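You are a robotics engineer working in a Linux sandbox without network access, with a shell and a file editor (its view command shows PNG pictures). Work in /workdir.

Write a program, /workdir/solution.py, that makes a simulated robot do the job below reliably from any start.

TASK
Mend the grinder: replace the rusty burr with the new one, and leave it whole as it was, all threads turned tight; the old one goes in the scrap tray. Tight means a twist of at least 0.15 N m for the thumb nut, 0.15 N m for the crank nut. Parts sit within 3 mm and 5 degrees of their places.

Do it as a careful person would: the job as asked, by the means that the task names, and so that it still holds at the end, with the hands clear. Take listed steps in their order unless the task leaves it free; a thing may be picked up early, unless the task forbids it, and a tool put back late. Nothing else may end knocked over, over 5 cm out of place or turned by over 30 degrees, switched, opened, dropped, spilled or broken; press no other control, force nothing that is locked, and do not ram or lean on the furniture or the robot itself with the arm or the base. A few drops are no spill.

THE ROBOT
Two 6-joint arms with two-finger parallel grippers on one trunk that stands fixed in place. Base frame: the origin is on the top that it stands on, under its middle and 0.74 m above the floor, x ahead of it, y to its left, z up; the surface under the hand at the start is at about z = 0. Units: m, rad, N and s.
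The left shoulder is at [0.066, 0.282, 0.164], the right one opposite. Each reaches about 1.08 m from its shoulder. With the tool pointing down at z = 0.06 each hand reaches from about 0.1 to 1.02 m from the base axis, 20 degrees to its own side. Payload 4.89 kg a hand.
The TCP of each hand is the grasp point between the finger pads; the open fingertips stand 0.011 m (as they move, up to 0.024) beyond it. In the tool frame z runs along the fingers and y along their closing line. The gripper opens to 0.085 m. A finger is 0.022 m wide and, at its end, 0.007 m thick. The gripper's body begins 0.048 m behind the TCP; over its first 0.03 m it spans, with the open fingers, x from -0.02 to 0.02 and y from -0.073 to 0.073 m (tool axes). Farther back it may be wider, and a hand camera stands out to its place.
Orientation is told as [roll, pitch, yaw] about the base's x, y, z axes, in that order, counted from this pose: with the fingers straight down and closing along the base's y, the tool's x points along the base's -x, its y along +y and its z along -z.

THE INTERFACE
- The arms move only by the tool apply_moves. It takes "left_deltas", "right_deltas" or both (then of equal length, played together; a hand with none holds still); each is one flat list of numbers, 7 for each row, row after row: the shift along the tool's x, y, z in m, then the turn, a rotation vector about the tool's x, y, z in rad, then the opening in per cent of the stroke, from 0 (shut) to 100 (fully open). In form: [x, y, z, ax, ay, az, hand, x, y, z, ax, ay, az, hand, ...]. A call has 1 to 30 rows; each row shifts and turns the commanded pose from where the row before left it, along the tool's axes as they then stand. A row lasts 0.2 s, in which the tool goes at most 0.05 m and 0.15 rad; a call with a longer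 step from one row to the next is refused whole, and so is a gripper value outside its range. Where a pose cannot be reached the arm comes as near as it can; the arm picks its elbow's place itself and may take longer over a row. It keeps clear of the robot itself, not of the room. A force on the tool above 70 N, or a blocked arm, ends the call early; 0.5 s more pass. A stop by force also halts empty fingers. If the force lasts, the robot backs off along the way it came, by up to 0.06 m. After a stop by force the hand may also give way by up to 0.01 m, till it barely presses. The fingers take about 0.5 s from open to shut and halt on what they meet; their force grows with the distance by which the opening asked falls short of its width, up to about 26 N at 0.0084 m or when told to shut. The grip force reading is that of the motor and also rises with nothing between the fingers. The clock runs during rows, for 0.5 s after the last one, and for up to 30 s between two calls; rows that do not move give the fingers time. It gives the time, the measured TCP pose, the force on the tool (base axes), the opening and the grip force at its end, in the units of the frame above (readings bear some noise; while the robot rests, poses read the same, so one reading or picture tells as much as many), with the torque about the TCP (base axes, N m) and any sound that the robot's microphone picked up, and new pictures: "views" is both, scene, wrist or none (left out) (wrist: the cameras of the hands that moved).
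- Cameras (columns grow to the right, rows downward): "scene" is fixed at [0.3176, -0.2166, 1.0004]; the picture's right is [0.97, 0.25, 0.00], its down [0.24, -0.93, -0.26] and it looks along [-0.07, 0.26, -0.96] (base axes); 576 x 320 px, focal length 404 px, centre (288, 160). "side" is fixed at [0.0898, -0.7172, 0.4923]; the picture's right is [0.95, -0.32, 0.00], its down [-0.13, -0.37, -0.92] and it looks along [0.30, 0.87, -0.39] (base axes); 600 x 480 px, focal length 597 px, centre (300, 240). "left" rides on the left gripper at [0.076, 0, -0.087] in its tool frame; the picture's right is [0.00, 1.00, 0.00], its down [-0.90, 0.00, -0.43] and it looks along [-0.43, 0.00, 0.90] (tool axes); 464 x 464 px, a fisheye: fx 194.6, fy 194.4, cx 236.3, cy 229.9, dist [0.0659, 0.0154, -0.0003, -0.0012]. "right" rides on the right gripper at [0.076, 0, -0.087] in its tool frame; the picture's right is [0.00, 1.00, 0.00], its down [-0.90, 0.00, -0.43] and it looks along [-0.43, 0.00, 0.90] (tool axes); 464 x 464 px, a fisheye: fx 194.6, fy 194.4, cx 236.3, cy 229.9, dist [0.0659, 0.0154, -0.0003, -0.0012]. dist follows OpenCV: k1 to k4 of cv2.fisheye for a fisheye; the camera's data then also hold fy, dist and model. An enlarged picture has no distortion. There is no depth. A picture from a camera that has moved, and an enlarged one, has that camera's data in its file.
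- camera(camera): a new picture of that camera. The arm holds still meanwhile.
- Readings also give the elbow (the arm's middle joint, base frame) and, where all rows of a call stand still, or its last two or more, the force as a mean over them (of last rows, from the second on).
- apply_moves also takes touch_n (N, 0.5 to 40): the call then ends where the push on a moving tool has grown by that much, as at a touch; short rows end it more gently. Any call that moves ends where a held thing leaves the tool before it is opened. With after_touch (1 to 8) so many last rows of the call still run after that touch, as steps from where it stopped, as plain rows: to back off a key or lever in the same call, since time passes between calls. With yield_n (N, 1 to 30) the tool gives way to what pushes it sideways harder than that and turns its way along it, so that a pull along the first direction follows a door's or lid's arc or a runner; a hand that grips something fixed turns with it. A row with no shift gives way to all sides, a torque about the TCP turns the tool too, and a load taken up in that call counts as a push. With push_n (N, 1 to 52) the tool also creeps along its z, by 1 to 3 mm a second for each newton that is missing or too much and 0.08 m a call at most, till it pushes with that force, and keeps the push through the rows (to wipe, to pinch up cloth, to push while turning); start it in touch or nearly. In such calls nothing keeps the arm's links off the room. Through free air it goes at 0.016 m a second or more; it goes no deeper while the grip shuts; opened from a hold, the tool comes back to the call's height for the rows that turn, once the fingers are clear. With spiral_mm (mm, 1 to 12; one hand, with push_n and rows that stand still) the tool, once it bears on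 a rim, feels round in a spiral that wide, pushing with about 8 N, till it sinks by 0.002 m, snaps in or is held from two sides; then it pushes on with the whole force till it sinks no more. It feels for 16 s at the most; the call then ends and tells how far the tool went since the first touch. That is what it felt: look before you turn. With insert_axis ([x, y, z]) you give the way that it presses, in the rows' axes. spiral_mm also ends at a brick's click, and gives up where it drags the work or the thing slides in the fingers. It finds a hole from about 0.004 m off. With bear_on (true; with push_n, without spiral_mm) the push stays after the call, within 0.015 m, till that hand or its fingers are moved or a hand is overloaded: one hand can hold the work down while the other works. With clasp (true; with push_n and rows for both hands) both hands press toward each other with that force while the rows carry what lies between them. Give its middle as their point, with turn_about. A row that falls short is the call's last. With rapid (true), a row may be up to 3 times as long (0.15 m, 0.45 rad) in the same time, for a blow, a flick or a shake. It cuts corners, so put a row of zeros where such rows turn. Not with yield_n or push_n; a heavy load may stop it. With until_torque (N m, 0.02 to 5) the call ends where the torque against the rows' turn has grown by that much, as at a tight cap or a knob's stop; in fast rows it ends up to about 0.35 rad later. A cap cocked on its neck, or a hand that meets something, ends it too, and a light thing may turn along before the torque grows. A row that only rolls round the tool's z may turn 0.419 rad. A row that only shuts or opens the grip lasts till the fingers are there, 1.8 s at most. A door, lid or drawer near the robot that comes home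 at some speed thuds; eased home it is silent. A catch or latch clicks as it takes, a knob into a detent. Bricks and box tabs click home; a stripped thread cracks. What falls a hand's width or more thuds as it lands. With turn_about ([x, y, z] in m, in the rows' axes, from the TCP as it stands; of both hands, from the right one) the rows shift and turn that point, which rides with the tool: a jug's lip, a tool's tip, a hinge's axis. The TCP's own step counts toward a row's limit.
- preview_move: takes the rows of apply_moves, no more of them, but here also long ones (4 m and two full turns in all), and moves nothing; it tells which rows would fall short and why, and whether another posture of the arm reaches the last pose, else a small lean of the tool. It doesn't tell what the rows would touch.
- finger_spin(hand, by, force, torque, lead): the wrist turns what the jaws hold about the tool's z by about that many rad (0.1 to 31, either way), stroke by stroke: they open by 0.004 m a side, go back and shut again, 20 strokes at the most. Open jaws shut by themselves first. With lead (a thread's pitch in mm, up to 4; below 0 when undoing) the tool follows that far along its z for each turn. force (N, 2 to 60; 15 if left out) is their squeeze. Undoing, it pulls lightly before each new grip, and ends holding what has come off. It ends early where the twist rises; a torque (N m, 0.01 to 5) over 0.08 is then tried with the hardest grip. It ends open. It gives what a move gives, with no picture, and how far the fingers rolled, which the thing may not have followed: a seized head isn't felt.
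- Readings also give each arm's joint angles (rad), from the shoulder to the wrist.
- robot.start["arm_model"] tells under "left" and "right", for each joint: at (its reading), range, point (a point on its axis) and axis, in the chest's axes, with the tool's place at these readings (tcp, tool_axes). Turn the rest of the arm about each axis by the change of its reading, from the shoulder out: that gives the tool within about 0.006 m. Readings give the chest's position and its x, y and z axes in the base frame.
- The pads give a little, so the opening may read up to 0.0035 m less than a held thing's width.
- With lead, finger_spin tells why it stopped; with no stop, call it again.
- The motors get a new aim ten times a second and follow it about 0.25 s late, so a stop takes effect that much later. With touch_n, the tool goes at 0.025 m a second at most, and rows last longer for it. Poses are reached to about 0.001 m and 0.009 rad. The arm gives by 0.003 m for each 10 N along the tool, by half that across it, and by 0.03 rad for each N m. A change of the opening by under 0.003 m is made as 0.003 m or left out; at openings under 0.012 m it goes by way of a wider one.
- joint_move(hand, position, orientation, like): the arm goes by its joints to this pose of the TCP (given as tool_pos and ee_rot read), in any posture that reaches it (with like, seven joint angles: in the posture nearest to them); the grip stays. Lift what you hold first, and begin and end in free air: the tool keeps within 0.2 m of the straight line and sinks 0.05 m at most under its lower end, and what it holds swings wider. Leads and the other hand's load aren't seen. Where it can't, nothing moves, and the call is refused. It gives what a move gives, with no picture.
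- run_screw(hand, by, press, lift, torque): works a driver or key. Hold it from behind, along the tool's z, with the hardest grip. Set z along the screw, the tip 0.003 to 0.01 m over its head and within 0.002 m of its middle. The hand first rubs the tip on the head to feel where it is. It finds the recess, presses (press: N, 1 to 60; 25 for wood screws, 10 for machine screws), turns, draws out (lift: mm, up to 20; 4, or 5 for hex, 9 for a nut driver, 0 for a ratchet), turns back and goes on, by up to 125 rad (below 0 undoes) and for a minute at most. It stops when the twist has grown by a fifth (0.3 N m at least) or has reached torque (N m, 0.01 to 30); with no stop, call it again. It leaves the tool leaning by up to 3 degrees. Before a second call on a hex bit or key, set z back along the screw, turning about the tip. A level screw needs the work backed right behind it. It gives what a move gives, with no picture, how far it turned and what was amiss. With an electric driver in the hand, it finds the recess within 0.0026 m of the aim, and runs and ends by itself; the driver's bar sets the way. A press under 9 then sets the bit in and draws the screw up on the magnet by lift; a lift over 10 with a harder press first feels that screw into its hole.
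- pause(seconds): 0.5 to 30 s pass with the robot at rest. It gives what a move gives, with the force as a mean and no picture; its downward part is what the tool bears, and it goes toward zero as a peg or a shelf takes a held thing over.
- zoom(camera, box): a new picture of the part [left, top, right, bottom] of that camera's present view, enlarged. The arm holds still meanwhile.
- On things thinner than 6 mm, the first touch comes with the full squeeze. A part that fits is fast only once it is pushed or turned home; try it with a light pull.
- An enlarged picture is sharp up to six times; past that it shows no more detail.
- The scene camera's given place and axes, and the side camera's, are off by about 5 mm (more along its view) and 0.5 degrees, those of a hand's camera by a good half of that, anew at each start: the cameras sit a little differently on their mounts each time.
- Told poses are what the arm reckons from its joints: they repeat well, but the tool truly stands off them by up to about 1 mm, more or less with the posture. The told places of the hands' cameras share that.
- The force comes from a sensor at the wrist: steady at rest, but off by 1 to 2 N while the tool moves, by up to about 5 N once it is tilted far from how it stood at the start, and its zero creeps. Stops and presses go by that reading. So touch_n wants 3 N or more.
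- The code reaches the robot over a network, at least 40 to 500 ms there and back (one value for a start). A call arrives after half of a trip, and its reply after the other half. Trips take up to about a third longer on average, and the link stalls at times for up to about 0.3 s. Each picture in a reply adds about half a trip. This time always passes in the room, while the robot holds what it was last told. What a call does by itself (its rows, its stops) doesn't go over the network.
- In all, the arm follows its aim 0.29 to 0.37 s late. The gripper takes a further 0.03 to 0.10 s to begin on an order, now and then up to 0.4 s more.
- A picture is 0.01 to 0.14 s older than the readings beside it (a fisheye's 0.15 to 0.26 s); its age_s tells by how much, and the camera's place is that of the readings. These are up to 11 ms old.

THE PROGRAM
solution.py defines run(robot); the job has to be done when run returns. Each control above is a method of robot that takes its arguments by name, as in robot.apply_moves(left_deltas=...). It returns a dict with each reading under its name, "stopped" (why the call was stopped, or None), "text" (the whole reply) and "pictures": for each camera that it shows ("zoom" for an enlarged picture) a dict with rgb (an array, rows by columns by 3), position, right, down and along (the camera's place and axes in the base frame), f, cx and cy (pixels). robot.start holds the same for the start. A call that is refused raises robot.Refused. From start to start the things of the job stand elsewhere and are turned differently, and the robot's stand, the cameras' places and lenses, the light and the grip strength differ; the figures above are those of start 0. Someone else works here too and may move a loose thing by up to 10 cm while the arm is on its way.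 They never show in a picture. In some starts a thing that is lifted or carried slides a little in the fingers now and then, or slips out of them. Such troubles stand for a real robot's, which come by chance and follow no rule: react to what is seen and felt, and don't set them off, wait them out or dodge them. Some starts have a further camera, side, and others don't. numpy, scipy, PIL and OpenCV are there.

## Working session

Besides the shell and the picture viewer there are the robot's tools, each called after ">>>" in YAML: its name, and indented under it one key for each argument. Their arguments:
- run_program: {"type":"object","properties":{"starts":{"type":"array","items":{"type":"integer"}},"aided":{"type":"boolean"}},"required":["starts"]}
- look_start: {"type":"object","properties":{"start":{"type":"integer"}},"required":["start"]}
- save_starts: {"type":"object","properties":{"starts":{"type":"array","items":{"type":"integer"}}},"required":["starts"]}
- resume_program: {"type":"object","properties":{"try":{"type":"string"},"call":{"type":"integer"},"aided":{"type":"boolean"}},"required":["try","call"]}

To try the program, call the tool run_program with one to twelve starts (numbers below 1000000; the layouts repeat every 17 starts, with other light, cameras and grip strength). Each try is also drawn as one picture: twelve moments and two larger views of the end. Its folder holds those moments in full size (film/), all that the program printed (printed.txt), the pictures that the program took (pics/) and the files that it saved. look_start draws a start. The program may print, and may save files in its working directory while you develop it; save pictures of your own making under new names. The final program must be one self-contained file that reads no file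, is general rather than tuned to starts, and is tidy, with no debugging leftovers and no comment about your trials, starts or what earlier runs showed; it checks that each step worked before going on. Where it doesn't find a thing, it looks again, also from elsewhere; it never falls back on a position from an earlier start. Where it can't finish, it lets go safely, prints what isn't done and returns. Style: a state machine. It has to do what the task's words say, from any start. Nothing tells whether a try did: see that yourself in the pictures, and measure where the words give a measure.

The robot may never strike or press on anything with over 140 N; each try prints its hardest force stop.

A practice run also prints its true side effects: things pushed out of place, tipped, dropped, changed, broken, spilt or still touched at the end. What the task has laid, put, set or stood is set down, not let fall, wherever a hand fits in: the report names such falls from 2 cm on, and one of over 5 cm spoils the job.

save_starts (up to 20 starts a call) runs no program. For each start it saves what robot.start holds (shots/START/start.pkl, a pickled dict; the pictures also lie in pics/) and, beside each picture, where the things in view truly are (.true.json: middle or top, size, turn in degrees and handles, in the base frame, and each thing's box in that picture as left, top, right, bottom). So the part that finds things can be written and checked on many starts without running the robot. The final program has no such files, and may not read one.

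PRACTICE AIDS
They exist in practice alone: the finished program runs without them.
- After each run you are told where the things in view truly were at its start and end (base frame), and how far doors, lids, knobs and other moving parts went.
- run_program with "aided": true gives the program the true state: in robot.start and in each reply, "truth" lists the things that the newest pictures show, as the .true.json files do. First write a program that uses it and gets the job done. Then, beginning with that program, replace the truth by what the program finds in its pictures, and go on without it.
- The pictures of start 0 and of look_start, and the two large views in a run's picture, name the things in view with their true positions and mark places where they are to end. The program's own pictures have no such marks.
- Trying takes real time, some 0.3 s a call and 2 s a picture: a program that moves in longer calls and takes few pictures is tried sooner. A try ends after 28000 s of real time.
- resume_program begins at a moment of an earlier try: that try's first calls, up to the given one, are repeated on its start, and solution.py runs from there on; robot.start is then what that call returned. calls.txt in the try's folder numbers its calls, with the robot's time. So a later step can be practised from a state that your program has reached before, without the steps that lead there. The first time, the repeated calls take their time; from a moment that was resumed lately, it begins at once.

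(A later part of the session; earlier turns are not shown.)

```bash
cd /workdir && ls src dev && wc -l src/*.py && cat dev/build.sh && cat dev/debug.py && cat src/10_head.py src/20_vision.py
```

```text
dev:
base.py
base2.py
build.sh
debug.py
e1.py
e10.py
e11.py
e2.py
e3.py
e4.py
e5.py
e6.py
e7.py
e8.py
e9.py
mont.py
old_job.py
t.sh
t1.py
t10.py
t11.py
t12.py
t13.py
t14.py
t15.py
t16.py
t2.py
t3.py
t4.py
t5.py
t6.py
t7.py
t8.py
t9.py
vt.py
x1.py
x2.py

src:
10_head.py
20_vision.py
25_solids.py
30_parts.py
40_shape.py
50_arm.py
55_sight.py
60_eyes.py
63_grasps.py
65_hands.py
70_job.py
  153 src/10_head.py
  213 src/20_vision.py
   73 src/25_solids.py
  123 src/30_parts.py
  154 src/40_shape.py
  284 src/50_arm.py
   78 src/55_sight.py
  219 src/60_eyes.py
   72 src/63_grasps.py
  355 src/65_hands.py
  341 src/70_job.py
 2065 total
#!/bin/bash
# usage: build.sh [stop_at] [extra file]
cd /workdir; cat src/*.py dev/debug.py > solution.py; echo "STOP_AT = ${1:-99}" >> solution.py; [ -n "$2" ] && cat $2 >> solution.py; python3 -c "import solution" && wc -l solution.py


# ================================================================ development wrapper (not in the final file)
import pickle, os, traceback, time, io, glob, json
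np.set_printoptions(precision=4, suppress=True, linewidth=170)
_LOG = []
_S = dict(calls=0, pics=0, truth={}, job=None)
def log(*a):
    s = ' '.join(str(np.round(x, 4)) if isinstance(x, (float, np.floating, np.ndarray)) else str(x) for x in a)
    with open('log.txt', 'a') as f: f.write('[%d %.0fs] %s\n' % (_S['calls'], _S['job'].link.readings['clock'] if _S['job'] else 0, s))
_call = Link.call
def _logged_call(self, control, **kw):
    t = time.process_time()
    r = _call(self, control, **kw); _S['calls'] += 1
    skip = ('clock', 'left_', 'right_', 'chest', 'left joints', 'right joints')
    extra = [l for l in r['text'].split('\n') if l and not l.startswith(skip)]
    if control in ('apply_moves', 'pause', 'joint_move') and (r['stopped'] or any('sound' in l or 'heard' in l or 'short' in l for l in extra)): log('   STOP/SOUND', (r['stopped'] or '')[:70], [l[:150] for l in extra if not l.startswith('stopped')])
    with open('trace.txt', 'a') as f:
        f.write('%d %s %s t=%.1f ' % (_S['calls'], control, {k: (len(v)//7 if k.endswith('deltas') else v) for k, v in kw.items()}, r.get('clock', 0)) + ' | '.join('%s %s %s F%s T%s w%s q%s' % (h[0], r[h+'_tool_pos'], r[h+'_ee_rot'], r[h+'_wrist_force'], r[h+'_torque'], r[h+'_opening'], r[h+'_joint angles'][-1]) for h in ('left', 'right') if h+'_tool_pos' in r) + ' ' + str(extra)[:200] + '\n')
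    for t in r.get('truth') or []:
        n = t['name']
        if n == 'thumb nut': _S['truth'].setdefault('tn', []).append(t); _S['truth']['tn'] = _S['truth']['tn'][-2:]
        _S['truth'][n] = t
    if r.get('pictures'):
        _S['lastpic'] = list(r['pictures'].values())[0]; _S['lasttruth'] = r.get('truth')
    return r
Link.call = _logged_call
_picture = Arm.picture
def _saved_picture(self, point=None, size=0.0):
    v = _picture(self, point, size); _S['pics'] += 1; v.number = _S['calls']; v.truth = _S['lasttruth']
    os.makedirs('v', exist_ok=True)
    pickle.dump(dict(pic=_S['lastpic'], corr=(self.correction.p, self.correction.R), tool=(self.pose.p, self.pose.R), side=self.side, truth=v.truth, tone=self.table_tone), open('v/%04d.pkl' % v.number, 'wb'))
    return v
Arm.picture = _saved_picture
_NAMES = {'box': 'grinder box', 'crank': 'grinder crank', 'hopper': 'grinder hopper', 'spindle': 'grinder spindle', 'new burr': 'burr', 'leaflet': 'grinder leaflet', 'board': 'spares board', 'first thumb nut': 'thumb nut', 'second thumb nut': 'thumb nut', 'tip': 'grinder spindle'}
def _note(self, name, *a):
    if a and isinstance(a[0], View):
        v, o, p, m = a[:4]
        im = np.clip(v.rgb * 1.4, 0, 255).astype(np.uint8).copy()
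        for u, w in v.project(o.placed(p).points):
            if abs(u) < 3000 and abs(w) < 3000: cv2.circle(im, (int(u * 16), int(w * 16)), 16, (0, 255, 0), -1, cv2.LINE_AA, 4)
        cv2.imwrite('v/%04d_%s.jpg' % (v.number, name.replace(' ', '_')), im[..., ::-1])
        pickle.dump((p.p, p.R), open('v/%04d_%s.pose' % (v.number, name.replace(' ', '_')), 'wb'))
        n = name.replace('held ', ''); n = _NAMES.get(n, n)
        T = sorted([t for t in (v.truth or []) if t['name'] == n and 'centre' in t], key=lambda t: flat_distance(t['centre'], p.p))
        log(name, 'm=%.2f' % m, np.round(p.p * 1000, 1), 'yaw %.1f tilt %.1f' % (math.degrees(p.yaw), math.degrees(p.tilt)),
            ('d=%s' % np.round((p.p - a[4].p) * 1000, 1)) if len(a) > 4 else '', ('| T %s %s %s' % (T[0]['centre'], T[0]['yaw'], T[0]['tilt'])) if T else '')
    else: log(name, *a)
Job.note = _note
_THINGS = {t.name: t for t in list(globals().values()) + list(THUMB_NUTS) if isinstance(t, Thing)}
class _P(pickle.Pickler):
    def persistent_id(self, o):
        if isinstance(o, Thing): return ('thing', o.name)
        if o is _S['robot']: return ('robot',)
        if isinstance(o, type) and o.__name__ in ('Job', 'Arm', 'Link', 'Scene', 'Pose', 'View', 'State') and o is globals().get(o.__name__): return ('class', o.__name__)
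class _U(pickle.Unpickler):
    def persistent_load(self, k): return _THINGS[k[1]] if k[0] == 'thing' else _S['robot'] if k[0] == 'robot' else globals()[k[1]]
def checkpoint(job, i):
    os.makedirs('ck', exist_ok=True)
    job.link.readings['pictures'] = {}
    with open('ck/%.2f_%.4f.ck' % (job.link.readings['clock'], job.link.readings['left_tool_pos'][0]), 'wb') as f: _P(f).dump((job, i, _S['calls']))
def restore(robot):
    s = robot.start
    if s['clock'] < 0.01: return Job(robot), 0
    best = None
    for f in glob.glob('/workdir/runs/*/ck/*.ck'):
        c, x = map(float, os.path.basename(f)[:-3].split('_'))
        d = abs(c - s['clock']) + 100 * abs(x - s['left_tool_pos'][0])
        if best is None or d < best[0]: best = (d, f)
    job, i, _S['calls'] = _U(open(best[1], 'rb')).load()
    job.link.readings.update(s); print('restored', best)
    return job, i
def run(robot):
    _S['robot'] = robot
    job, first = restore(robot); _S['job'] = job
    try:
        for i in range(first, len(STEPS)):
            if i >= STOP_AT: break
            name, *args = STEPS[i]
            checkpoint(job, i); log('=====', i, name, *[a.name for a in args])
            getattr(job, name)(*args)
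        checkpoint(job, i); print('END', i, 'calls', _S['calls'])
    except Exception as e:
        log(traceback.format_exc()); print('FAIL', name, repr(e)[:200], 'calls', _S['calls'])
"""Mend the coffee grinder: swap the rusty burr for the new one and rebuild the grinder.

The job is a state machine (class Job). Every part is found with the hand cameras by
fitting its edges, is measured again in the fingers before it is put on, and every
step is checked by sight or by feel before the next begins.
"""
import copy
import itertools
import math
from dataclasses import dataclass
from enum import Enum, auto
from functools import cached_property

import cv2
import numpy as np
from scipy.optimize import least_squares
from scipy.spatial.transform import Rotation

# ---------------------------------------------------------------- geometry

UP = np.array([0.0, 0.0, 1.0])
TOOL_DOWN = np.diag([-1.0, 1.0, -1.0])
TURN = 2 * math.pi


def vec(*values):
    return np.array(values, float)


def unit(v):
    return v / max(np.linalg.norm(v), 1e-12)


def heading(angle):
    return vec(math.cos(angle), math.sin(angle), 0)


def bearing(v):
    return math.atan2(v[1], v[0])


def at_height(point, z):
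    return vec(point[0], point[1], z)


def flat_distance(a, b):
    return math.hypot(a[0] - b[0], a[1] - b[1])


def wrap(angle, period=TURN):
    return (angle + period / 2) % period - period / 2


def turns(period, count):
    return np.arange(count) * period / count


def around(middle, reach, count):
    return middle + np.linspace(-reach, reach, count)


def rotation(rotvec):
    return Rotation.from_rotvec(rotvec).as_matrix()


def rotvec_of(matrix):
    return Rotation.from_matrix(matrix).as_rotvec()


def swing(a, b):
    """The shortest rotation that takes direction a to direction b."""
    axis = np.cross(a, b)
    if np.linalg.norm(axis) < 1e-9:
        axis = np.cross(a, vec(0.6, 0.8, 0.1))
    return rotation(unit(axis) * math.acos(np.clip(a @ b, -1, 1)))


def tool_axes(yaw, pitch=0.0):
    return Rotation.from_euler('xyz', [0, pitch, yaw]).as_matrix() @ TOOL_DOWN


@dataclass(frozen=True)
class Pose:
    """A place p with axes R (as columns)."""
    p: np.ndarray
    R: np.ndarray

    @staticmethod
    def upright(point, yaw=0.0):
        return Pose(np.array(point, float), rotation(UP * yaw))

    def __matmul__(self, other):
        return Pose(self.p + self.R @ other.p, self.R @ other.R)

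    def inverse(self):
        return Pose(-self.R.T @ self.p, self.R.T)

    def apply(self, points):
        return np.asarray(points) @ self.R.T + self.p

    def shifted(self, offset):
        return Pose(self.p + offset, self.R)

    def backed(self, distance):
        """Drawn back along its own z."""
        return self.shifted(-distance * self.axis)

    def spun(self, angle):
        """Turned about its own z."""
        return self @ Pose.upright([0, 0, 0], angle)

    @property
    def axis(self):
        return self.R[:, 2]

    @property
    def yaw(self):
        return bearing(self.R[:, 0])

    @property
    def tilt(self):
        return math.acos(np.clip(self.R[2, 2], -1, 1))


ORIGIN = Pose.upright([0, 0, 0])


def tool_pose(point, yaw, pitch=0.0):
    return Pose(np.array(point, float), tool_axes(yaw, pitch))


def tool_yaw(pose):
    return bearing(pose.R[:, 1]) - math.pi / 2


def glide(start, goal, step=0.04, turn_step=0.14, whole_turns=0):
    """Evenly spaced poses from just after start to goal; whole_turns takes the yaw the other way round."""
    yaw = wrap(tool_yaw(goal) - tool_yaw(start)) + whole_turns * TURN
    lean = rotvec_of(rotation(-UP * yaw) @ goal.R @ start.R.T)
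    shift = goal.p - start.p
    count = max(1, math.ceil(np.linalg.norm(shift) / step - 1e-6),
                math.ceil(math.hypot(abs(yaw) + abs(lean[2]), np.linalg.norm(lean[:2])) / turn_step))
    shares = np.arange(1, count + 1)[:, None] / count
    axes = rotation(shares * UP * yaw) @ rotation(shares * lean) @ start.R
    return [Pose(start.p + share * shift, R) for share, R in zip(shares, axes)]


class Trouble(Exception):
    """A step did not go as it should."""


class NoRoom(Trouble):
    """No way was found that keeps clear of everything."""
# ---------------------------------------------------------------- pictures and edge fitting

RED, GREY = vec(2.5, -5, 2.5), vec(-3, 0, 3)


class View:
    """A picture, with the camera's pose corrected by its measured mounting error.

    screens are what stands in the camera's way, as blocks in the axes of the tool.
    """

    def __init__(self, picture, correction=ORIGIN, tool=ORIGIN, screens=()):
        self.tool, self.screens = tool, screens
        axes = np.column_stack([picture['right'], picture['down'], picture['along']])
        self.told = Pose(np.array(picture['position'], float), Rotation.from_matrix(axes).as_matrix())
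        self.pose = self.told @ correction
        self.focal = vec(picture['f'], picture.get('fy', picture['f']))
        self.centre = vec(picture['cx'], picture['cy']) - 0.5
        self.dist = picture['dist'] if picture.get('model') == 'fisheye' else None
        self.rgb = np.asarray(picture['rgb'], np.float32)
        self.tones = cv2.GaussianBlur(np.log(self.rgb + 20), (0, 0), 1.0)

    def project(self, points):
        local = (np.asarray(points) - self.pose.p) @ self.pose.R
        return self.centre + self.focal * image_plane(local, self.dist)

    def inside(self, pixels, margin=3):
        height, width = self.rgb.shape[:2]
        u, v = pixels[..., 0], pixels[..., 1]
        framed = (u > margin) & (u < width - margin) & (v > margin) & (v < height - margin)
        return framed if self.dist is None else framed & (np.linalg.norm(pixels - self.centre, axis=-1) < 0.47 * width)

    def outline(self, shape, pose):
        """The edges of a shape at that pose that the camera can see, in the shape's axes."""
        outline = shape.seen_from(pose.inverse().apply(self.pose.p))
        points, eye = (self.tool.inverse() @ pose).apply(outline.points), self.tool.inverse().apply(self.pose.p)
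        hidden = np.zeros(len(points), bool)
        for screen in self.screens:
            hidden |= screen.between(points, eye)
        return outline if hidden.mean() > 0.7 else outline.only(~hidden)

    def table_tone(self):
        table, valid = self.top_down(self.tones, at_height(self.pose.p, 0) * [1, 0.7, 1], 0.0, 15, 0.015)
        return np.median(table[valid], axis=0)

    def coloured(self, colour, table_tone):
        """The same view, bright only where it stands out from the table's tone toward that colour."""
        view = copy.copy(self)
        view.tones = np.repeat(((self.tones - table_tone) @ colour > 1)[..., None], 3, -1).astype(np.float32)
        return view

    def top_down(self, image, centre, z, reach, cell):
        """The image laid onto the level plane at height z, indexed [x, y], and where it is valid."""
        steps = np.arange(-reach, reach + 1) * cell
        grid = np.stack(np.meshgrid(centre[0] + steps, centre[1] + steps, [z], indexing='ij'), -1)
        pixels = self.project(grid[:, :, 0])
        return sample(image, pixels), self.inside(pixels)


def image_plane(local, dist=None):
    """Points in a camera's axes, projected for a focal length of 1."""
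    if dist is None:
        return local[..., :2] / np.maximum(local[..., 2:], 1e-3)
    off_axis = np.maximum(np.linalg.norm(local[..., :2], axis=-1, keepdims=True), 1e-9)
    angle = np.minimum(np.arctan2(off_axis, local[..., 2:]), 1.6)
    bend = 1 + sum(k * angle ** (2 * i + 2) for i, k in enumerate(dist))
    return local[..., :2] * angle * bend / off_axis


def sample(image, pixels):
    return cv2.remap(image, pixels.astype(np.float32), None, cv2.INTER_LINEAR,
                     borderMode=cv2.BORDER_REPLICATE)


@dataclass(frozen=True)
class Outline:
    """Points on a thing's edges, each with the edge's direction.

    sign is +1 where the picture must grow brighter to the right of that direction
    (seen from above), -1 where darker, and 0 where either may be.
    """
    points: np.ndarray
    tangents: np.ndarray
    signs: np.ndarray

    def __add__(self, other):
        return Outline(np.vstack([self.points, other.points]), np.vstack([self.tangents, other.tangents]),
                       np.concatenate([self.signs, other.signs]))

    def placed(self, pose):
        return Outline(pose.apply(self.points), self.tangents @ pose.R.T, self.signs)

    def only(self, keep):
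        return Outline(self.points[keep], self.tangents[keep], self.signs[keep])

    def seen_from(self, eye):
        return self


def ring(radius, z=0.0, count=32, sign=0, x=0.0):
    a = (np.arange(count) + 0.5) * TURN / count
    return Outline(np.column_stack([x + radius * np.cos(a), radius * np.sin(a), np.full(count, z)]),
                   np.column_stack([-np.sin(a), np.cos(a), np.zeros(count)]), np.full(count, sign))


def line(a, b, count=8, sign=0):
    a, b = vec(*a), vec(*b)
    along = np.linspace(0.1, 0.9, count)[:, None]
    return Outline(a + along * (b - a), np.tile(unit(b - a), (count, 1)), np.full(count, sign))


def rectangle(length, width, z=0.0, count=8, sign=0):
    corners = [(i * length / 2, j * width / 2, z) for i, j in ((1, -1), (1, 1), (-1, 1), (-1, -1))]
    sides = [line(corners[i - 1], corners[i], count, sign) for i in range(4)]
    return sides[0] + sides[1] + sides[2] + sides[3]


def edge_strength(slope, sign):
    """How strong an edge is, from the slope of the three colours across it."""
    size = np.sqrt((slope ** 2).mean(-1))
    return np.where(sign == 0, size, np.maximum(sign * slope.mean(-1), 0))


def search(outline, view, centre, radius, yaws=(0.0,), cell=0.0005, count=1, layer=0.001):
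    """The best places of an upright thing within radius of centre: a list of (pose, score)."""
    span = max(1, round(radius / cell))
    reach = span + int(np.hypot(*outline.points[:, :2].T).max() / cell) + 2
    pixel = np.linalg.norm(view.project(centre + vec(cell, 0, 0)) - view.project(centre))
    tones = cv2.GaussianBlur(view.tones, (0, 0), max(0.6 * pixel, 0.3))
    heights = np.round(outline.points[:, 2] / layer) * layer
    directions = np.arange(24) * TURN / 24
    slopes, maps = {}, {}
    for z in set(heights):
        image, valid = view.top_down(tones, centre, centre[2] + z, reach, cell)
        slopes[z] = [slope * valid[..., None] for slope in np.gradient(image, axis=(0, 1))]

    def response(z, direction, sign):
        key = z, direction if sign else direction % 12, sign
        if key not in maps:
            (dx, dy), (c, s, _) = slopes[z], heading(directions[direction])
            across = edge_strength(s * dx - c * dy, sign)
            along = edge_strength(c * dx + s * dy, 0)
            maps[key] = (np.maximum(across - 0.5 * along, 0) / (across + 0.03)).astype(np.float32)
        return maps[key]

    scores = np.zeros((len(yaws), 2 * span + 1, 2 * span + 1), np.float32)
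    for total, yaw in zip(scores, yaws):
        turned = outline.placed(Pose.upright([0, 0, 0], yaw))
        for point, tangent, sign, z in zip(turned.points, turned.tangents, turned.signs, heights):
            i, j = np.round(point[:2] / cell).astype(int) + reach - span
            direction = round(bearing(tangent) / TURN * 24) % 24
            total += response(z, direction, sign)[i:i + 2 * span + 1, j:j + 2 * span + 1]
    best, best_yaw = scores.max(0) / len(heights), scores.argmax(0)
    found = []
    for _ in range(count):
        i, j = np.unravel_index(best.argmax(), best.shape)
        place = centre + vec(i - span, j - span, 0) * cell
        found.append((Pose.upright(place, yaws[best_yaw[i, j]]), float(best[i, j])))
        best[max(i - 12, 0):i + 13, max(j - 12, 0):j + 13] = 0
    return found


def nearest_edges(outline, view, window):
    """For each point of a placed outline: its normal in the picture, the edge found along it, a weight."""
    pixels = view.project(outline.points)
    along = view.project(outline.points + 1e-4 * outline.tangents) - pixels
    along /= np.maximum(np.linalg.norm(along, axis=1, keepdims=True), 1e-9)
    normals = np.column_stack([-along[:, 1], along[:, 0]])
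    offsets = np.arange(-window - 1, window + 1.01, 0.5)
    profile = np.mean([sample(view.tones, (pixels + side * along)[:, None] + offsets[:, None] * normals[:, None])
                       for side in (-2, 0, 2)], axis=0)
    strength = edge_strength(profile[:, 2:] - profile[:, :-2], outline.signs[:, None])
    before, here, after = strength[:, :-2], strength[:, 1:-1], strength[:, 2:]
    offsets = offsets[2:-2]
    merit = np.where((here >= before) & (here > after), here / (here + 0.05), 0)
    merit *= np.exp(-(offsets / window) ** 2)
    rows, peak = np.arange(len(pixels)), merit.argmax(1)
    before, here, after = before[rows, peak], here[rows, peak], after[rows, peak]
    shift = offsets[peak] + 0.25 * np.clip((after - before) / np.maximum(2 * here - before - after, 1e-6), -1, 1)
    weights = here ** 2 / (here ** 2 + 0.015 ** 2) * (merit[rows, peak] > 0) * view.inside(pixels)
    return normals, pixels + shift[:, None] * normals, weights


def refine(shape, views, pose, freedom, windows=(8, 6, 4, 3, 2.5, 2.5)):
    """Fit a pose to the edges in the views; returns it and the share of the outline that was matched.

    freedom says how far the pose is expected to be off: along, then about, its own three axes.
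    """
    freedom = np.array(freedom, float)
    change = np.zeros(6)

    def moved(scaled):
        step = scaled * freedom
        return pose @ Pose(step[:3], rotation(step[3:]))

    def misfit(scaled, edges):
        trial = moved(scaled)
        return np.concatenate([((view.project(trial.apply(outline.points)) - found) * normals).sum(1)
                               for view, outline, (normals, found, _) in zip(views, outlines, edges)])

    outlines = [view.outline(shape, pose) for view in views]
    for window in windows:
        edges = [nearest_edges(outline.placed(moved(change)), view, window) for view, outline in zip(views, outlines)]
        weights = np.concatenate([weight for _, _, weight in edges])
        errors = misfit(change, edges)
        slopes = np.column_stack([(misfit(change + 0.01 * d, edges) - errors) / 0.01 for d in np.eye(6)])
        step = np.zeros(6)
        for _ in range(4):
            trust = 0.25 * weights / (1 + ((errors + slopes @ step) / (0.3 * window)) ** 2)
            step = -np.linalg.solve(slopes.T @ (trust[:, None] * slopes) + np.eye(6),
                                    slopes.T @ (trust * errors) + change)
        change = change + step
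    return moved(change), float(np.mean(weights * (np.abs(misfit(change, edges)) < 1.2)))
```

```bash
cd /workdir && cat src/25_solids.py src/30_parts.py src/40_shape.py
```

```text
# ---------------------------------------------------------------- solid shapes and their visible edges

EDGE_SPACING = 0.002
SIGHT_STEPS = 0.0006 * 1.3 ** np.arange(20)


def edge(a, b, spacing):
    return line(a, b, max(2, round(math.dist(a, b) / spacing)))


def joined(outlines):
    return sum(outlines[1:], outlines[0])


class Turned:
    """A solid of revolution about an upright axis at x; its profile is (z, radius) from the bottom up."""

    def __init__(self, *profile, x=0.0):
        self.z, self.radii = np.array(profile).T
        self.x = x

    def holds(self, points):
        radius = np.interp(points[..., 2], self.z, self.radii) - 0.0002
        return ((np.hypot(points[..., 0] - self.x, points[..., 1]) < radius)
                & (points[..., 2] > self.z[0] + 0.0001) & (points[..., 2] < self.z[-1] - 0.0001))

    def edges(self, eye, spacing):
        edges = [ring(radius, z, round(TURN * radius / spacing), x=self.x) for z, radius in zip(self.z, self.radii)]
        axis = vec(self.x, 0, 0)
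        for z, top, radius, top_radius in zip(self.z, self.z[1:], self.radii, self.radii[1:]):
            reach = (radius + (top_radius - radius) * (eye[2] - z) / (top - z)) / flat_distance(eye, axis)
            if abs(reach) < 1 and top - z > 0.002:
                for side in (1, -1):
                    out = heading(bearing(eye - axis) + side * math.acos(reach))
                    edges.append(edge(axis + radius * out + UP * z, axis + top_radius * out + UP * top, spacing))
        return joined(edges)


class Block:
    def __init__(self, low, high):
        self.low, self.high = vec(*low), vec(*high)

    def holds(self, points):
        return ((points > self.low + 0.0002) & (points < self.high - 0.0002)).all(-1)

    def between(self, points, eye):
        """Whether it cuts the line of sight from the eye to each point."""
        ends = (np.stack([self.low, self.high])[:, None] - eye) / (points - eye + 1e-12)
        return ends.min(0).max(1) < np.minimum(ends.max(0).min(1), 1.0)

    def edges(self, eye, spacing):
        corners = itertools.product(*zip(self.low, self.high))
        return joined([edge(a, b, spacing) for a, b in itertools.combinations(corners, 2)
                       if np.count_nonzero(np.subtract(a, b)) == 1])


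class Shape:
    """Solids, and the edges of the holes in their faces."""

    def __init__(self, solids, holes, spacing=EDGE_SPACING):
        self.solids, self.holes, self.spacing = solids, holes, spacing
        self.points = joined([solid.edges(heading(turn), spacing) for solid in solids for turn in range(3)]).points

    def seen_from(self, eye):
        """The edges that an eye at that point sees."""
        outline = joined([self.holes] + [solid.edges(eye, self.spacing) for solid in self.solids])
        toward = eye - outline.points
        toward /= np.linalg.norm(toward, axis=1, keepdims=True)
        rays = outline.points[:, None] + SIGHT_STEPS[:, None] * toward[:, None]
        hidden = np.any([solid.holds(rays).any(1) for solid in self.solids], axis=0)
        return outline.only(~hidden & (np.abs((toward * outline.tangents).sum(1)) < 0.9))


# ---------------------------------------------------------------- the things of the job

BOX_TOP, STUD_RADIUS, STUD_TOP = 0.088, 0.082, 0.106
THUMB_NUT_TOP, BURR_TOP, HUB_TOP, SPINDLE_TOP, CRANK_NUT_TOP = 0.108, 0.122, 0.197, 0.209, 0.2115
NUT_HEIGHT, BURR_HEIGHT, HUB_HEIGHT = 0.014, 0.030, 0.012
KNOB_RADIUS, HOPPER_RIM, TRAY_FLOOR, BOARD_TOP = 0.085, 0.158, 0.004, 0.01
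PITCH, THREAD_TURNS = 0.001, 6.0


def beads(a, b, radius, count):
    """A row of spheres (x, y, z, radius) from a to b."""
    return np.column_stack([np.linspace(a, b, count), np.full(count, radius)])


def tipped(*degrees):
    """Attitudes, each tipped by (about x, about y) from upright."""
    return [rotation(np.radians([x, y, 0])) for x, y in degrees]


@dataclass(frozen=True, eq=False)
class Thing:
    """What a thing looks like and the room it takes: spheres, and a block (middle, half sizes)."""
    name: str
    shape: object
    spheres: np.ndarray
    block: tuple = None


@dataclass(frozen=True, eq=False)
class Part(Thing):
    """A part of the grinder.

    width is what the fingers span at its usual grasp, period the turn after which it looks the same,
    handle (x, lower z, upper z, width) a round stretch to grip it by, and rests the ways it may lie.
    """
    width: float = 0.0
    period: float = 0.0
    handle: tuple = None
    rests: list = None

    @cached_property
    def middle(self):
        return (self.shape.points.min(0) + self.shape.points.max(0)) / 2

    @cached_property
    def size(self):
        return float(np.linalg.norm(self.shape.points - self.middle, axis=1).max())

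    def foot(self, pose):
        """The height of its lowest point."""
        return pose.apply(self.shape.points)[:, 2].min()

    def lying(self, axes, point):
        """The pose with those axes in which the part lies on a level top, its middle over that point."""
        pose = Pose(point - axes @ self.middle, axes)
        return pose.shifted(UP * (point[2] - self.foot(pose)))


def both_faces(outline, height):
    return outline + outline.placed(Pose(-UP * height, rotation(vec(math.pi, 0, 0))))


def nut(name, width):
    radius = width / 2
    shape = Shape([Turned((-NUT_HEIGHT, 0.007), (-0.009, 0.007)),
                   Turned((-0.009, radius - 0.001), (-0.008, radius), (-0.001, radius), (0, radius - 0.001))],
                  both_faces(ring(0.0033, count=16), NUT_HEIGHT))
    return Part(name, shape, vec(0, 0, -NUT_HEIGHT / 2, radius + 0.001)[None], width=width,
                handle=(0, -0.008, -0.001, width), rests=tipped((0, 0), (90, 0), (180, 0)))


def burr(name):
    shape = Shape([Turned((-BURR_HEIGHT, 0.01775), (-0.021, 0.01775), (0, 0.0118))],
                  both_faces(rectangle(0.01264, 0.01264, count=8, sign=1), BURR_HEIGHT), 0.0025)
    return Part(name, shape, vec(0, 0, -0.019, 0.019)[None], width=0.036, period=TURN / 4,
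                handle=(0, -0.029, -0.019, 0.036), rests=tipped((0, 0), (106, 0), (180, 0)))


NOTHING = np.zeros((0, 4))
DIAGONAL = Pose.upright([0, 0, 0], math.pi / 4)
LEAFLET_SLOPE = Pose(vec(0.082, 0, 0.125), rotation(vec(0, 0.468, 0)))
SCREW_TIP = ring(0.003, -0.0008, 24, -1) + ring(0.0021, 0, 16)
CRANK_ARM = (line((0.015, -0.007, -0.003), (0.072, -0.007, -0.003), 14)
             + line((0.072, 0.007, -0.003), (0.015, 0.007, -0.003), 14))

BOX = Thing('box', rectangle(0.148, 0.148, BOX_TOP, count=10).placed(DIAGONAL),
            vec((STUD_RADIUS, 0, 0.1, 0.007), (-STUD_RADIUS, 0, 0.1, 0.007)),
            (DIAGONAL.shifted(UP * BOX_TOP / 2), vec(0.078, 0.078, BOX_TOP / 2)))
SPINDLE = Thing('spindle', rectangle(0.008, 0.008, HUB_TOP - SPINDLE_TOP) + ring(0.0021, count=16),
                beads((0, 0, -0.003), (0, 0, -0.09), 0.006, 9))
HOPPER = Part('hopper',
              Shape([Block((-0.0939, -0.0116, 0), (0.0939, 0.0116, 0.006)),
                     Turned((0, 0.0267), (0.037, 0.0267), (0.07, 0.0458)),
                     Block((-0.0463, -0.0051, 0.07), (0.0463, 0.0051, 0.074)), Turned((0.07, 0.0118), (0.09, 0.0118))],
                    ring(0.0423, 0.07, 60) + ring(0.00625, 0.088, 12), 0.004),
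              np.vstack([beads((-0.085, 0, 0.006), (0.085, 0, 0.006), 0.012, 9),
                         vec((0, 0, 0.025, 0.028), (0, 0, 0.08, 0.014)),
                         np.column_stack([ring(0.033, 0.058, count=10).points, np.full(10, 0.016)])]),
              width=0.0233, period=TURN / 2, handle=(0, 0.014, 0.034, 0.0534),
              rests=tipped((0, 0), (75, 0), (150, 0)))
CRANK = Part('crank',
             Shape([Turned((-HUB_HEIGHT, 0.012), (0, 0.012)), Block((0.005, -0.007, -0.0072), (0.0913, 0.007, -0.0021)),
                    Turned((-0.0021, 0.0071), (0.0014, 0.0106), (0.0295, 0.0106), (0.033, 0.0071), x=KNOB_RADIUS)],
                   both_faces(rectangle(0.0086, 0.0086, count=5, sign=1), HUB_HEIGHT), 0.003),
             np.vstack([vec(0, 0, -0.006, 0.013), beads((0.02, 0, -0.006), (0.07, 0, -0.006), 0.008, 5),
                        beads((KNOB_RADIUS, 0, 0.001), (KNOB_RADIUS, 0, 0.021), 0.012, 3)]),
             width=0.0139, period=TURN, handle=(KNOB_RADIUS, 0.01, 0.028, 0.0212),
             rests=tipped((0, 3), (91, 0), (-91, 0), (0, 160)))
CRANK_NUT = nut('crank nut', 0.027)
THUMB_NUTS = nut('first thumb nut', 0.0248), nut('second thumb nut', 0.0248)
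NUTS = (CRANK_NUT, *THUMB_NUTS)
BURRS = OLD_BURR, NEW_BURR = burr('rusty burr'), burr('new burr')
TRAY = Thing('scrap tray', rectangle(0.13, 0.11, 0.025), NOTHING,
             (Pose.upright([0, 0, 0.0125]), vec(0.065, 0.055, 0.0125)))
BOARD = Thing('spares board', rectangle(0.12, 0.12, 0.01), vec(0, 0, 0.02, 0.008)[None],
              (Pose.upright([0, 0, 0.005]), vec(0.06, 0.06, 0.005)))
LEAFLET = Thing('leaflet',
                line((0, 0.21, 0.002), (0, -0.21, 0.002), 14, -1)
                + line((0, -0.21, 0), (0.067, -0.21, 0.132), 5, -1)
                + line((0.067, 0.21, 0.132), (0, 0.21, 0), 5, -1),
                beads((0.15, -0.15, 0), (0.15, 0.15, 0), 0.07, 4), (LEAFLET_SLOPE, vec(0.018, 0.21, 0.15)))


# ---------------------------------------------------------------- the room that things and arms take

ARM_BASES = {'left': vec(0.06, 0.42, 0.164), 'right': vec(0.06, -0.42, 0.164)}
UPPER_ARM, FOREARM, WRIST_OFFSET, WRIST_LINK, HAND_LENGTH = 0.425, 0.392, 0.133, 0.1, 0.242
STROKE, ROLL_LIMIT = 0.085, 3.0
FIXTURES = np.vstack([beads((0, 0, 0.02), (0, 0, 0.62), 0.055, 11)]
                     + [beads(at_height(base, 0.02), base, 0.072, 4) for base in ARM_BASES.values()])


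def gap(spheres, others):
    """The least distance between two sets of spheres; either may be a run of sets."""
    a, b = spheres[..., :, None, :], others[..., None, :, :]
    return float((np.linalg.norm(a[..., :3] - b[..., :3], axis=-1) - a[..., 3] - b[..., 3]).min(initial=1.0))


def placed(spheres, pose):
    return np.column_stack([pose.apply(spheres[:, :3]), spheres[:, 3]])


def fingertip(width):
    """How far the fingers reach beyond the TCP."""
    return 0.024 - 0.013 * (width / STROKE) ** 2


def finger_blocks(width):
    tip, y = fingertip(width), width / 2
    one = [(0.012, y, y + 0.008, -0.02, tip + 0.001), (0.015, y + 0.004, y + 0.02, -0.05, tip - 0.02)]
    return [Block((-x, near, back), (x, far, front)) for x, inner, outer, back, front in one
            for near, far in ((inner, outer), (-outer, -inner))]


def lowest_fingertip(tool, width):
    corners = [(x, y, fingertip(width)) for x in (-0.011, 0.011) for y in (-width / 2 - 0.007, width / 2 + 0.007)]
    return tool.apply(corners)[:, 2].min()


def finger_spheres(width):
    tip, y = fingertip(width), width / 2
    one = vec((0.008, y + 0.0035, tip - 0.003, 0.0036), (-0.008, y + 0.0035, tip - 0.003, 0.0036),
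              (0.0055, y + 0.004, tip - 0.008, 0.006), (-0.0055, y + 0.004, tip - 0.008, 0.006),
              (0, y + 0.006, tip - 0.022, 0.011), (0, y + 0.016, tip - 0.044, 0.016),
              (0, y + 0.02, tip - 0.064, 0.02))
    return np.vstack([one, one * [1, -1, 1, 1]])


HAND_SPHERES = vec((0, 0.025, -0.066, 0.024), (0, -0.025, -0.066, 0.024), (0, 0, -0.105, 0.04),
                   (0, 0, -0.145, 0.042), (0.082, 0, -0.098, 0.02), (0.055, 0, -0.125, 0.018),
                   (-0.042, 0, -0.085, 0.017), (-0.042, 0, -0.11, 0.017))


class Posture:
    """How an arm stands, elbow up, for each of a run of tool poses."""

    def __init__(self, side, poses):
        self.places, self.axes = np.array([pose.p for pose in poses]), np.array([pose.R for pose in poses])
        base, outward = ARM_BASES[side], 1 if side == 'left' else -1
        fingers = self.axes[:, :, 2]
        wrist = self.places - HAND_LENGTH * fingers
        x, y, _ = (wrist - base).T
        self.azimuth = np.arctan2(y, x) + outward * np.arcsin(np.minimum(WRIST_OFFSET / np.hypot(x, y), 1))
        ahead = np.column_stack([np.cos(self.azimuth), np.sin(self.azimuth), np.zeros(len(poses))])
        across = np.cross(UP, ahead)
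        link = np.cross(fingers, across)
        square = np.linalg.norm(link, axis=1)
        link /= square[:, None]
        knuckle = wrist - WRIST_LINK * link
        out, up = ((knuckle - base) * ahead).sum(1), knuckle[:, 2] - base[2]
        elbow = np.arccos(np.clip((out ** 2 + up ** 2 - UPPER_ARM ** 2 - FOREARM ** 2)
                                  / (2 * UPPER_ARM * FOREARM), -1, 1))
        lift = np.arctan2(out, up) - np.arctan2(FOREARM * np.sin(elbow), UPPER_ARM + FOREARM * np.cos(elbow))
        nod = lift + elbow + np.arctan2(link[:, 2], (link * ahead).sum(1))
        self.roll = np.unwrap(np.arctan2(-(link * self.axes[:, :, 1]).sum(1), -(link * self.axes[:, :, 0]).sum(1)))
        self.slack = float(np.min([ROLL_LIMIT - np.abs(self.roll), 2.8 - elbow, elbow - 0.3, lift + 1.5, 1.8 - lift,
                                   nod + 1.0, 4.6 - nod, 2.8 - np.abs(self.azimuth), square - 0.4,
                                   10 * (np.hypot(x, y) - WRIST_OFFSET - 0.03)]))
        inward = -outward * across
        joint = base + UPPER_ARM * (np.sin(lift)[:, None] * ahead + np.cos(lift)[:, None] * UP)
        self.upper = np.hstack([self.bar(base + 0.145 * inward, joint + 0.145 * inward, 0.058, 7),
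                                self.bar(base + 0.08 * inward, base + 0.145 * inward, 0.066, 2)])
        self.fore = self.bar(joint, knuckle - WRIST_OFFSET * inward, 0.046, 8)
        self.wrist = np.hstack([self.bar(knuckle - 0.065 * inward, knuckle - 0.015 * link, 0.045, 2),
                                self.bar(wrist - 0.02 * fingers, wrist + 0.055 * fingers, 0.045, 3)])

    @staticmethod
    def bar(a, b, radius, count):
        centres = np.linspace(a, b, count, axis=1)
        return np.concatenate([centres, np.full((*centres.shape[:2], 1), radius)], axis=-1)

    def carried(self, spheres):
        """Spheres given in the tool's axes, at each pose."""
        centres = self.places[:, None] + spheres[:, :3] @ self.axes.transpose(0, 2, 1)
        return np.concatenate([centres, np.broadcast_to(spheres[:, 3:], (*centres.shape[:2], 1))], axis=-1)


class Scene:
    """Where the things were last seen, which parts ride on the grinder, and how far each nut is on its thread."""

    def __init__(self):
        self.poses = {}
        self.mounted = {SPINDLE, OLD_BURR, HOPPER, CRANK, *NUTS}
        self.turns = dict.fromkeys(NUTS, THREAD_TURNS)

    def move_box(self, pose):
        change = pose @ self.poses[BOX].inverse()
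        for thing in (self.mounted | {BOX}) & set(self.poses):
            self.poses[thing] = change @ self.poses[thing]

    def seat(self, part):
        """Where a part belongs, as the box and the spindle now stand."""
        box, spindle = self.poses[BOX], self.poses[SPINDLE]
        if part is HOPPER:
            return box.shifted(UP * BOX_TOP)
        if part in THUMB_NUTS:
            side = Pose.upright(UP * THUMB_NUT_TOP, math.pi * THUMB_NUTS.index(part))
            return box @ side @ Pose.upright((STUD_RADIUS, 0, 0))
        height = {CRANK_NUT: CRANK_NUT_TOP, CRANK: HUB_TOP}.get(part, BURR_TOP)
        return Pose.upright(at_height(spindle.p, height), spindle.yaw)

    def entry(self, part):
        """How far above its seat a part comes clear of the spindle or of its stud."""
        top = STUD_TOP if part in THUMB_NUTS else SPINDLE_TOP
        return top - self.seat(part).p[2] - part.shape.points[:, 2].min()

    def hangs(self, part, pose):
        """Whether a part at that pose is on the spindle or on its stud."""
        offset = pose.p - self.seat(part).p
        return (pose.tilt < 0.45 and math.hypot(*offset[:2]) < (0.015 if part is HOPPER else 0.006)
                and -0.008 < offset[2] < self.entry(part) + 0.003)

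    def seated(self, part):
        """Whether a part is home; a crank droops till its nut is on."""
        pose, seat = self.poses[part], self.seat(part)
        rise = PITCH * (THREAD_TURNS - self.turns[part]) if part in NUTS else 0.0
        return (abs(pose.p[2] - seat.p[2] - rise) < 0.004 and flat_distance(pose.p, seat.p) < 0.004
                and pose.tilt < (0.21 if part is CRANK else 0.09))

    def over(self, thing, point, margin=0.0):
        """Whether the point lies over the thing's block."""
        middle, half = thing.block
        return bool((np.abs((self.poses[thing] @ middle).inverse().apply(point)) < half + margin)[:2].all())

    def room(self, spheres, ignore=()):
        """The least distance from the spheres to a thing."""
        things = [thing for thing in self.poses if thing not in ignore]
        least = gap(spheres, np.vstack([NOTHING] + [placed(thing.spheres, self.poses[thing]) for thing in things]))
        for thing in things:
            if thing.block:
                middle, half = thing.block
                beyond = np.abs((self.poses[thing] @ middle).inverse().apply(spheres[..., :3])) - half
                distance = np.linalg.norm(np.maximum(beyond, 0), axis=-1) + np.minimum(beyond.max(-1), 0)
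                least = min(least, float((distance - spheres[..., 3]).min(initial=1.0)))
        return least
```

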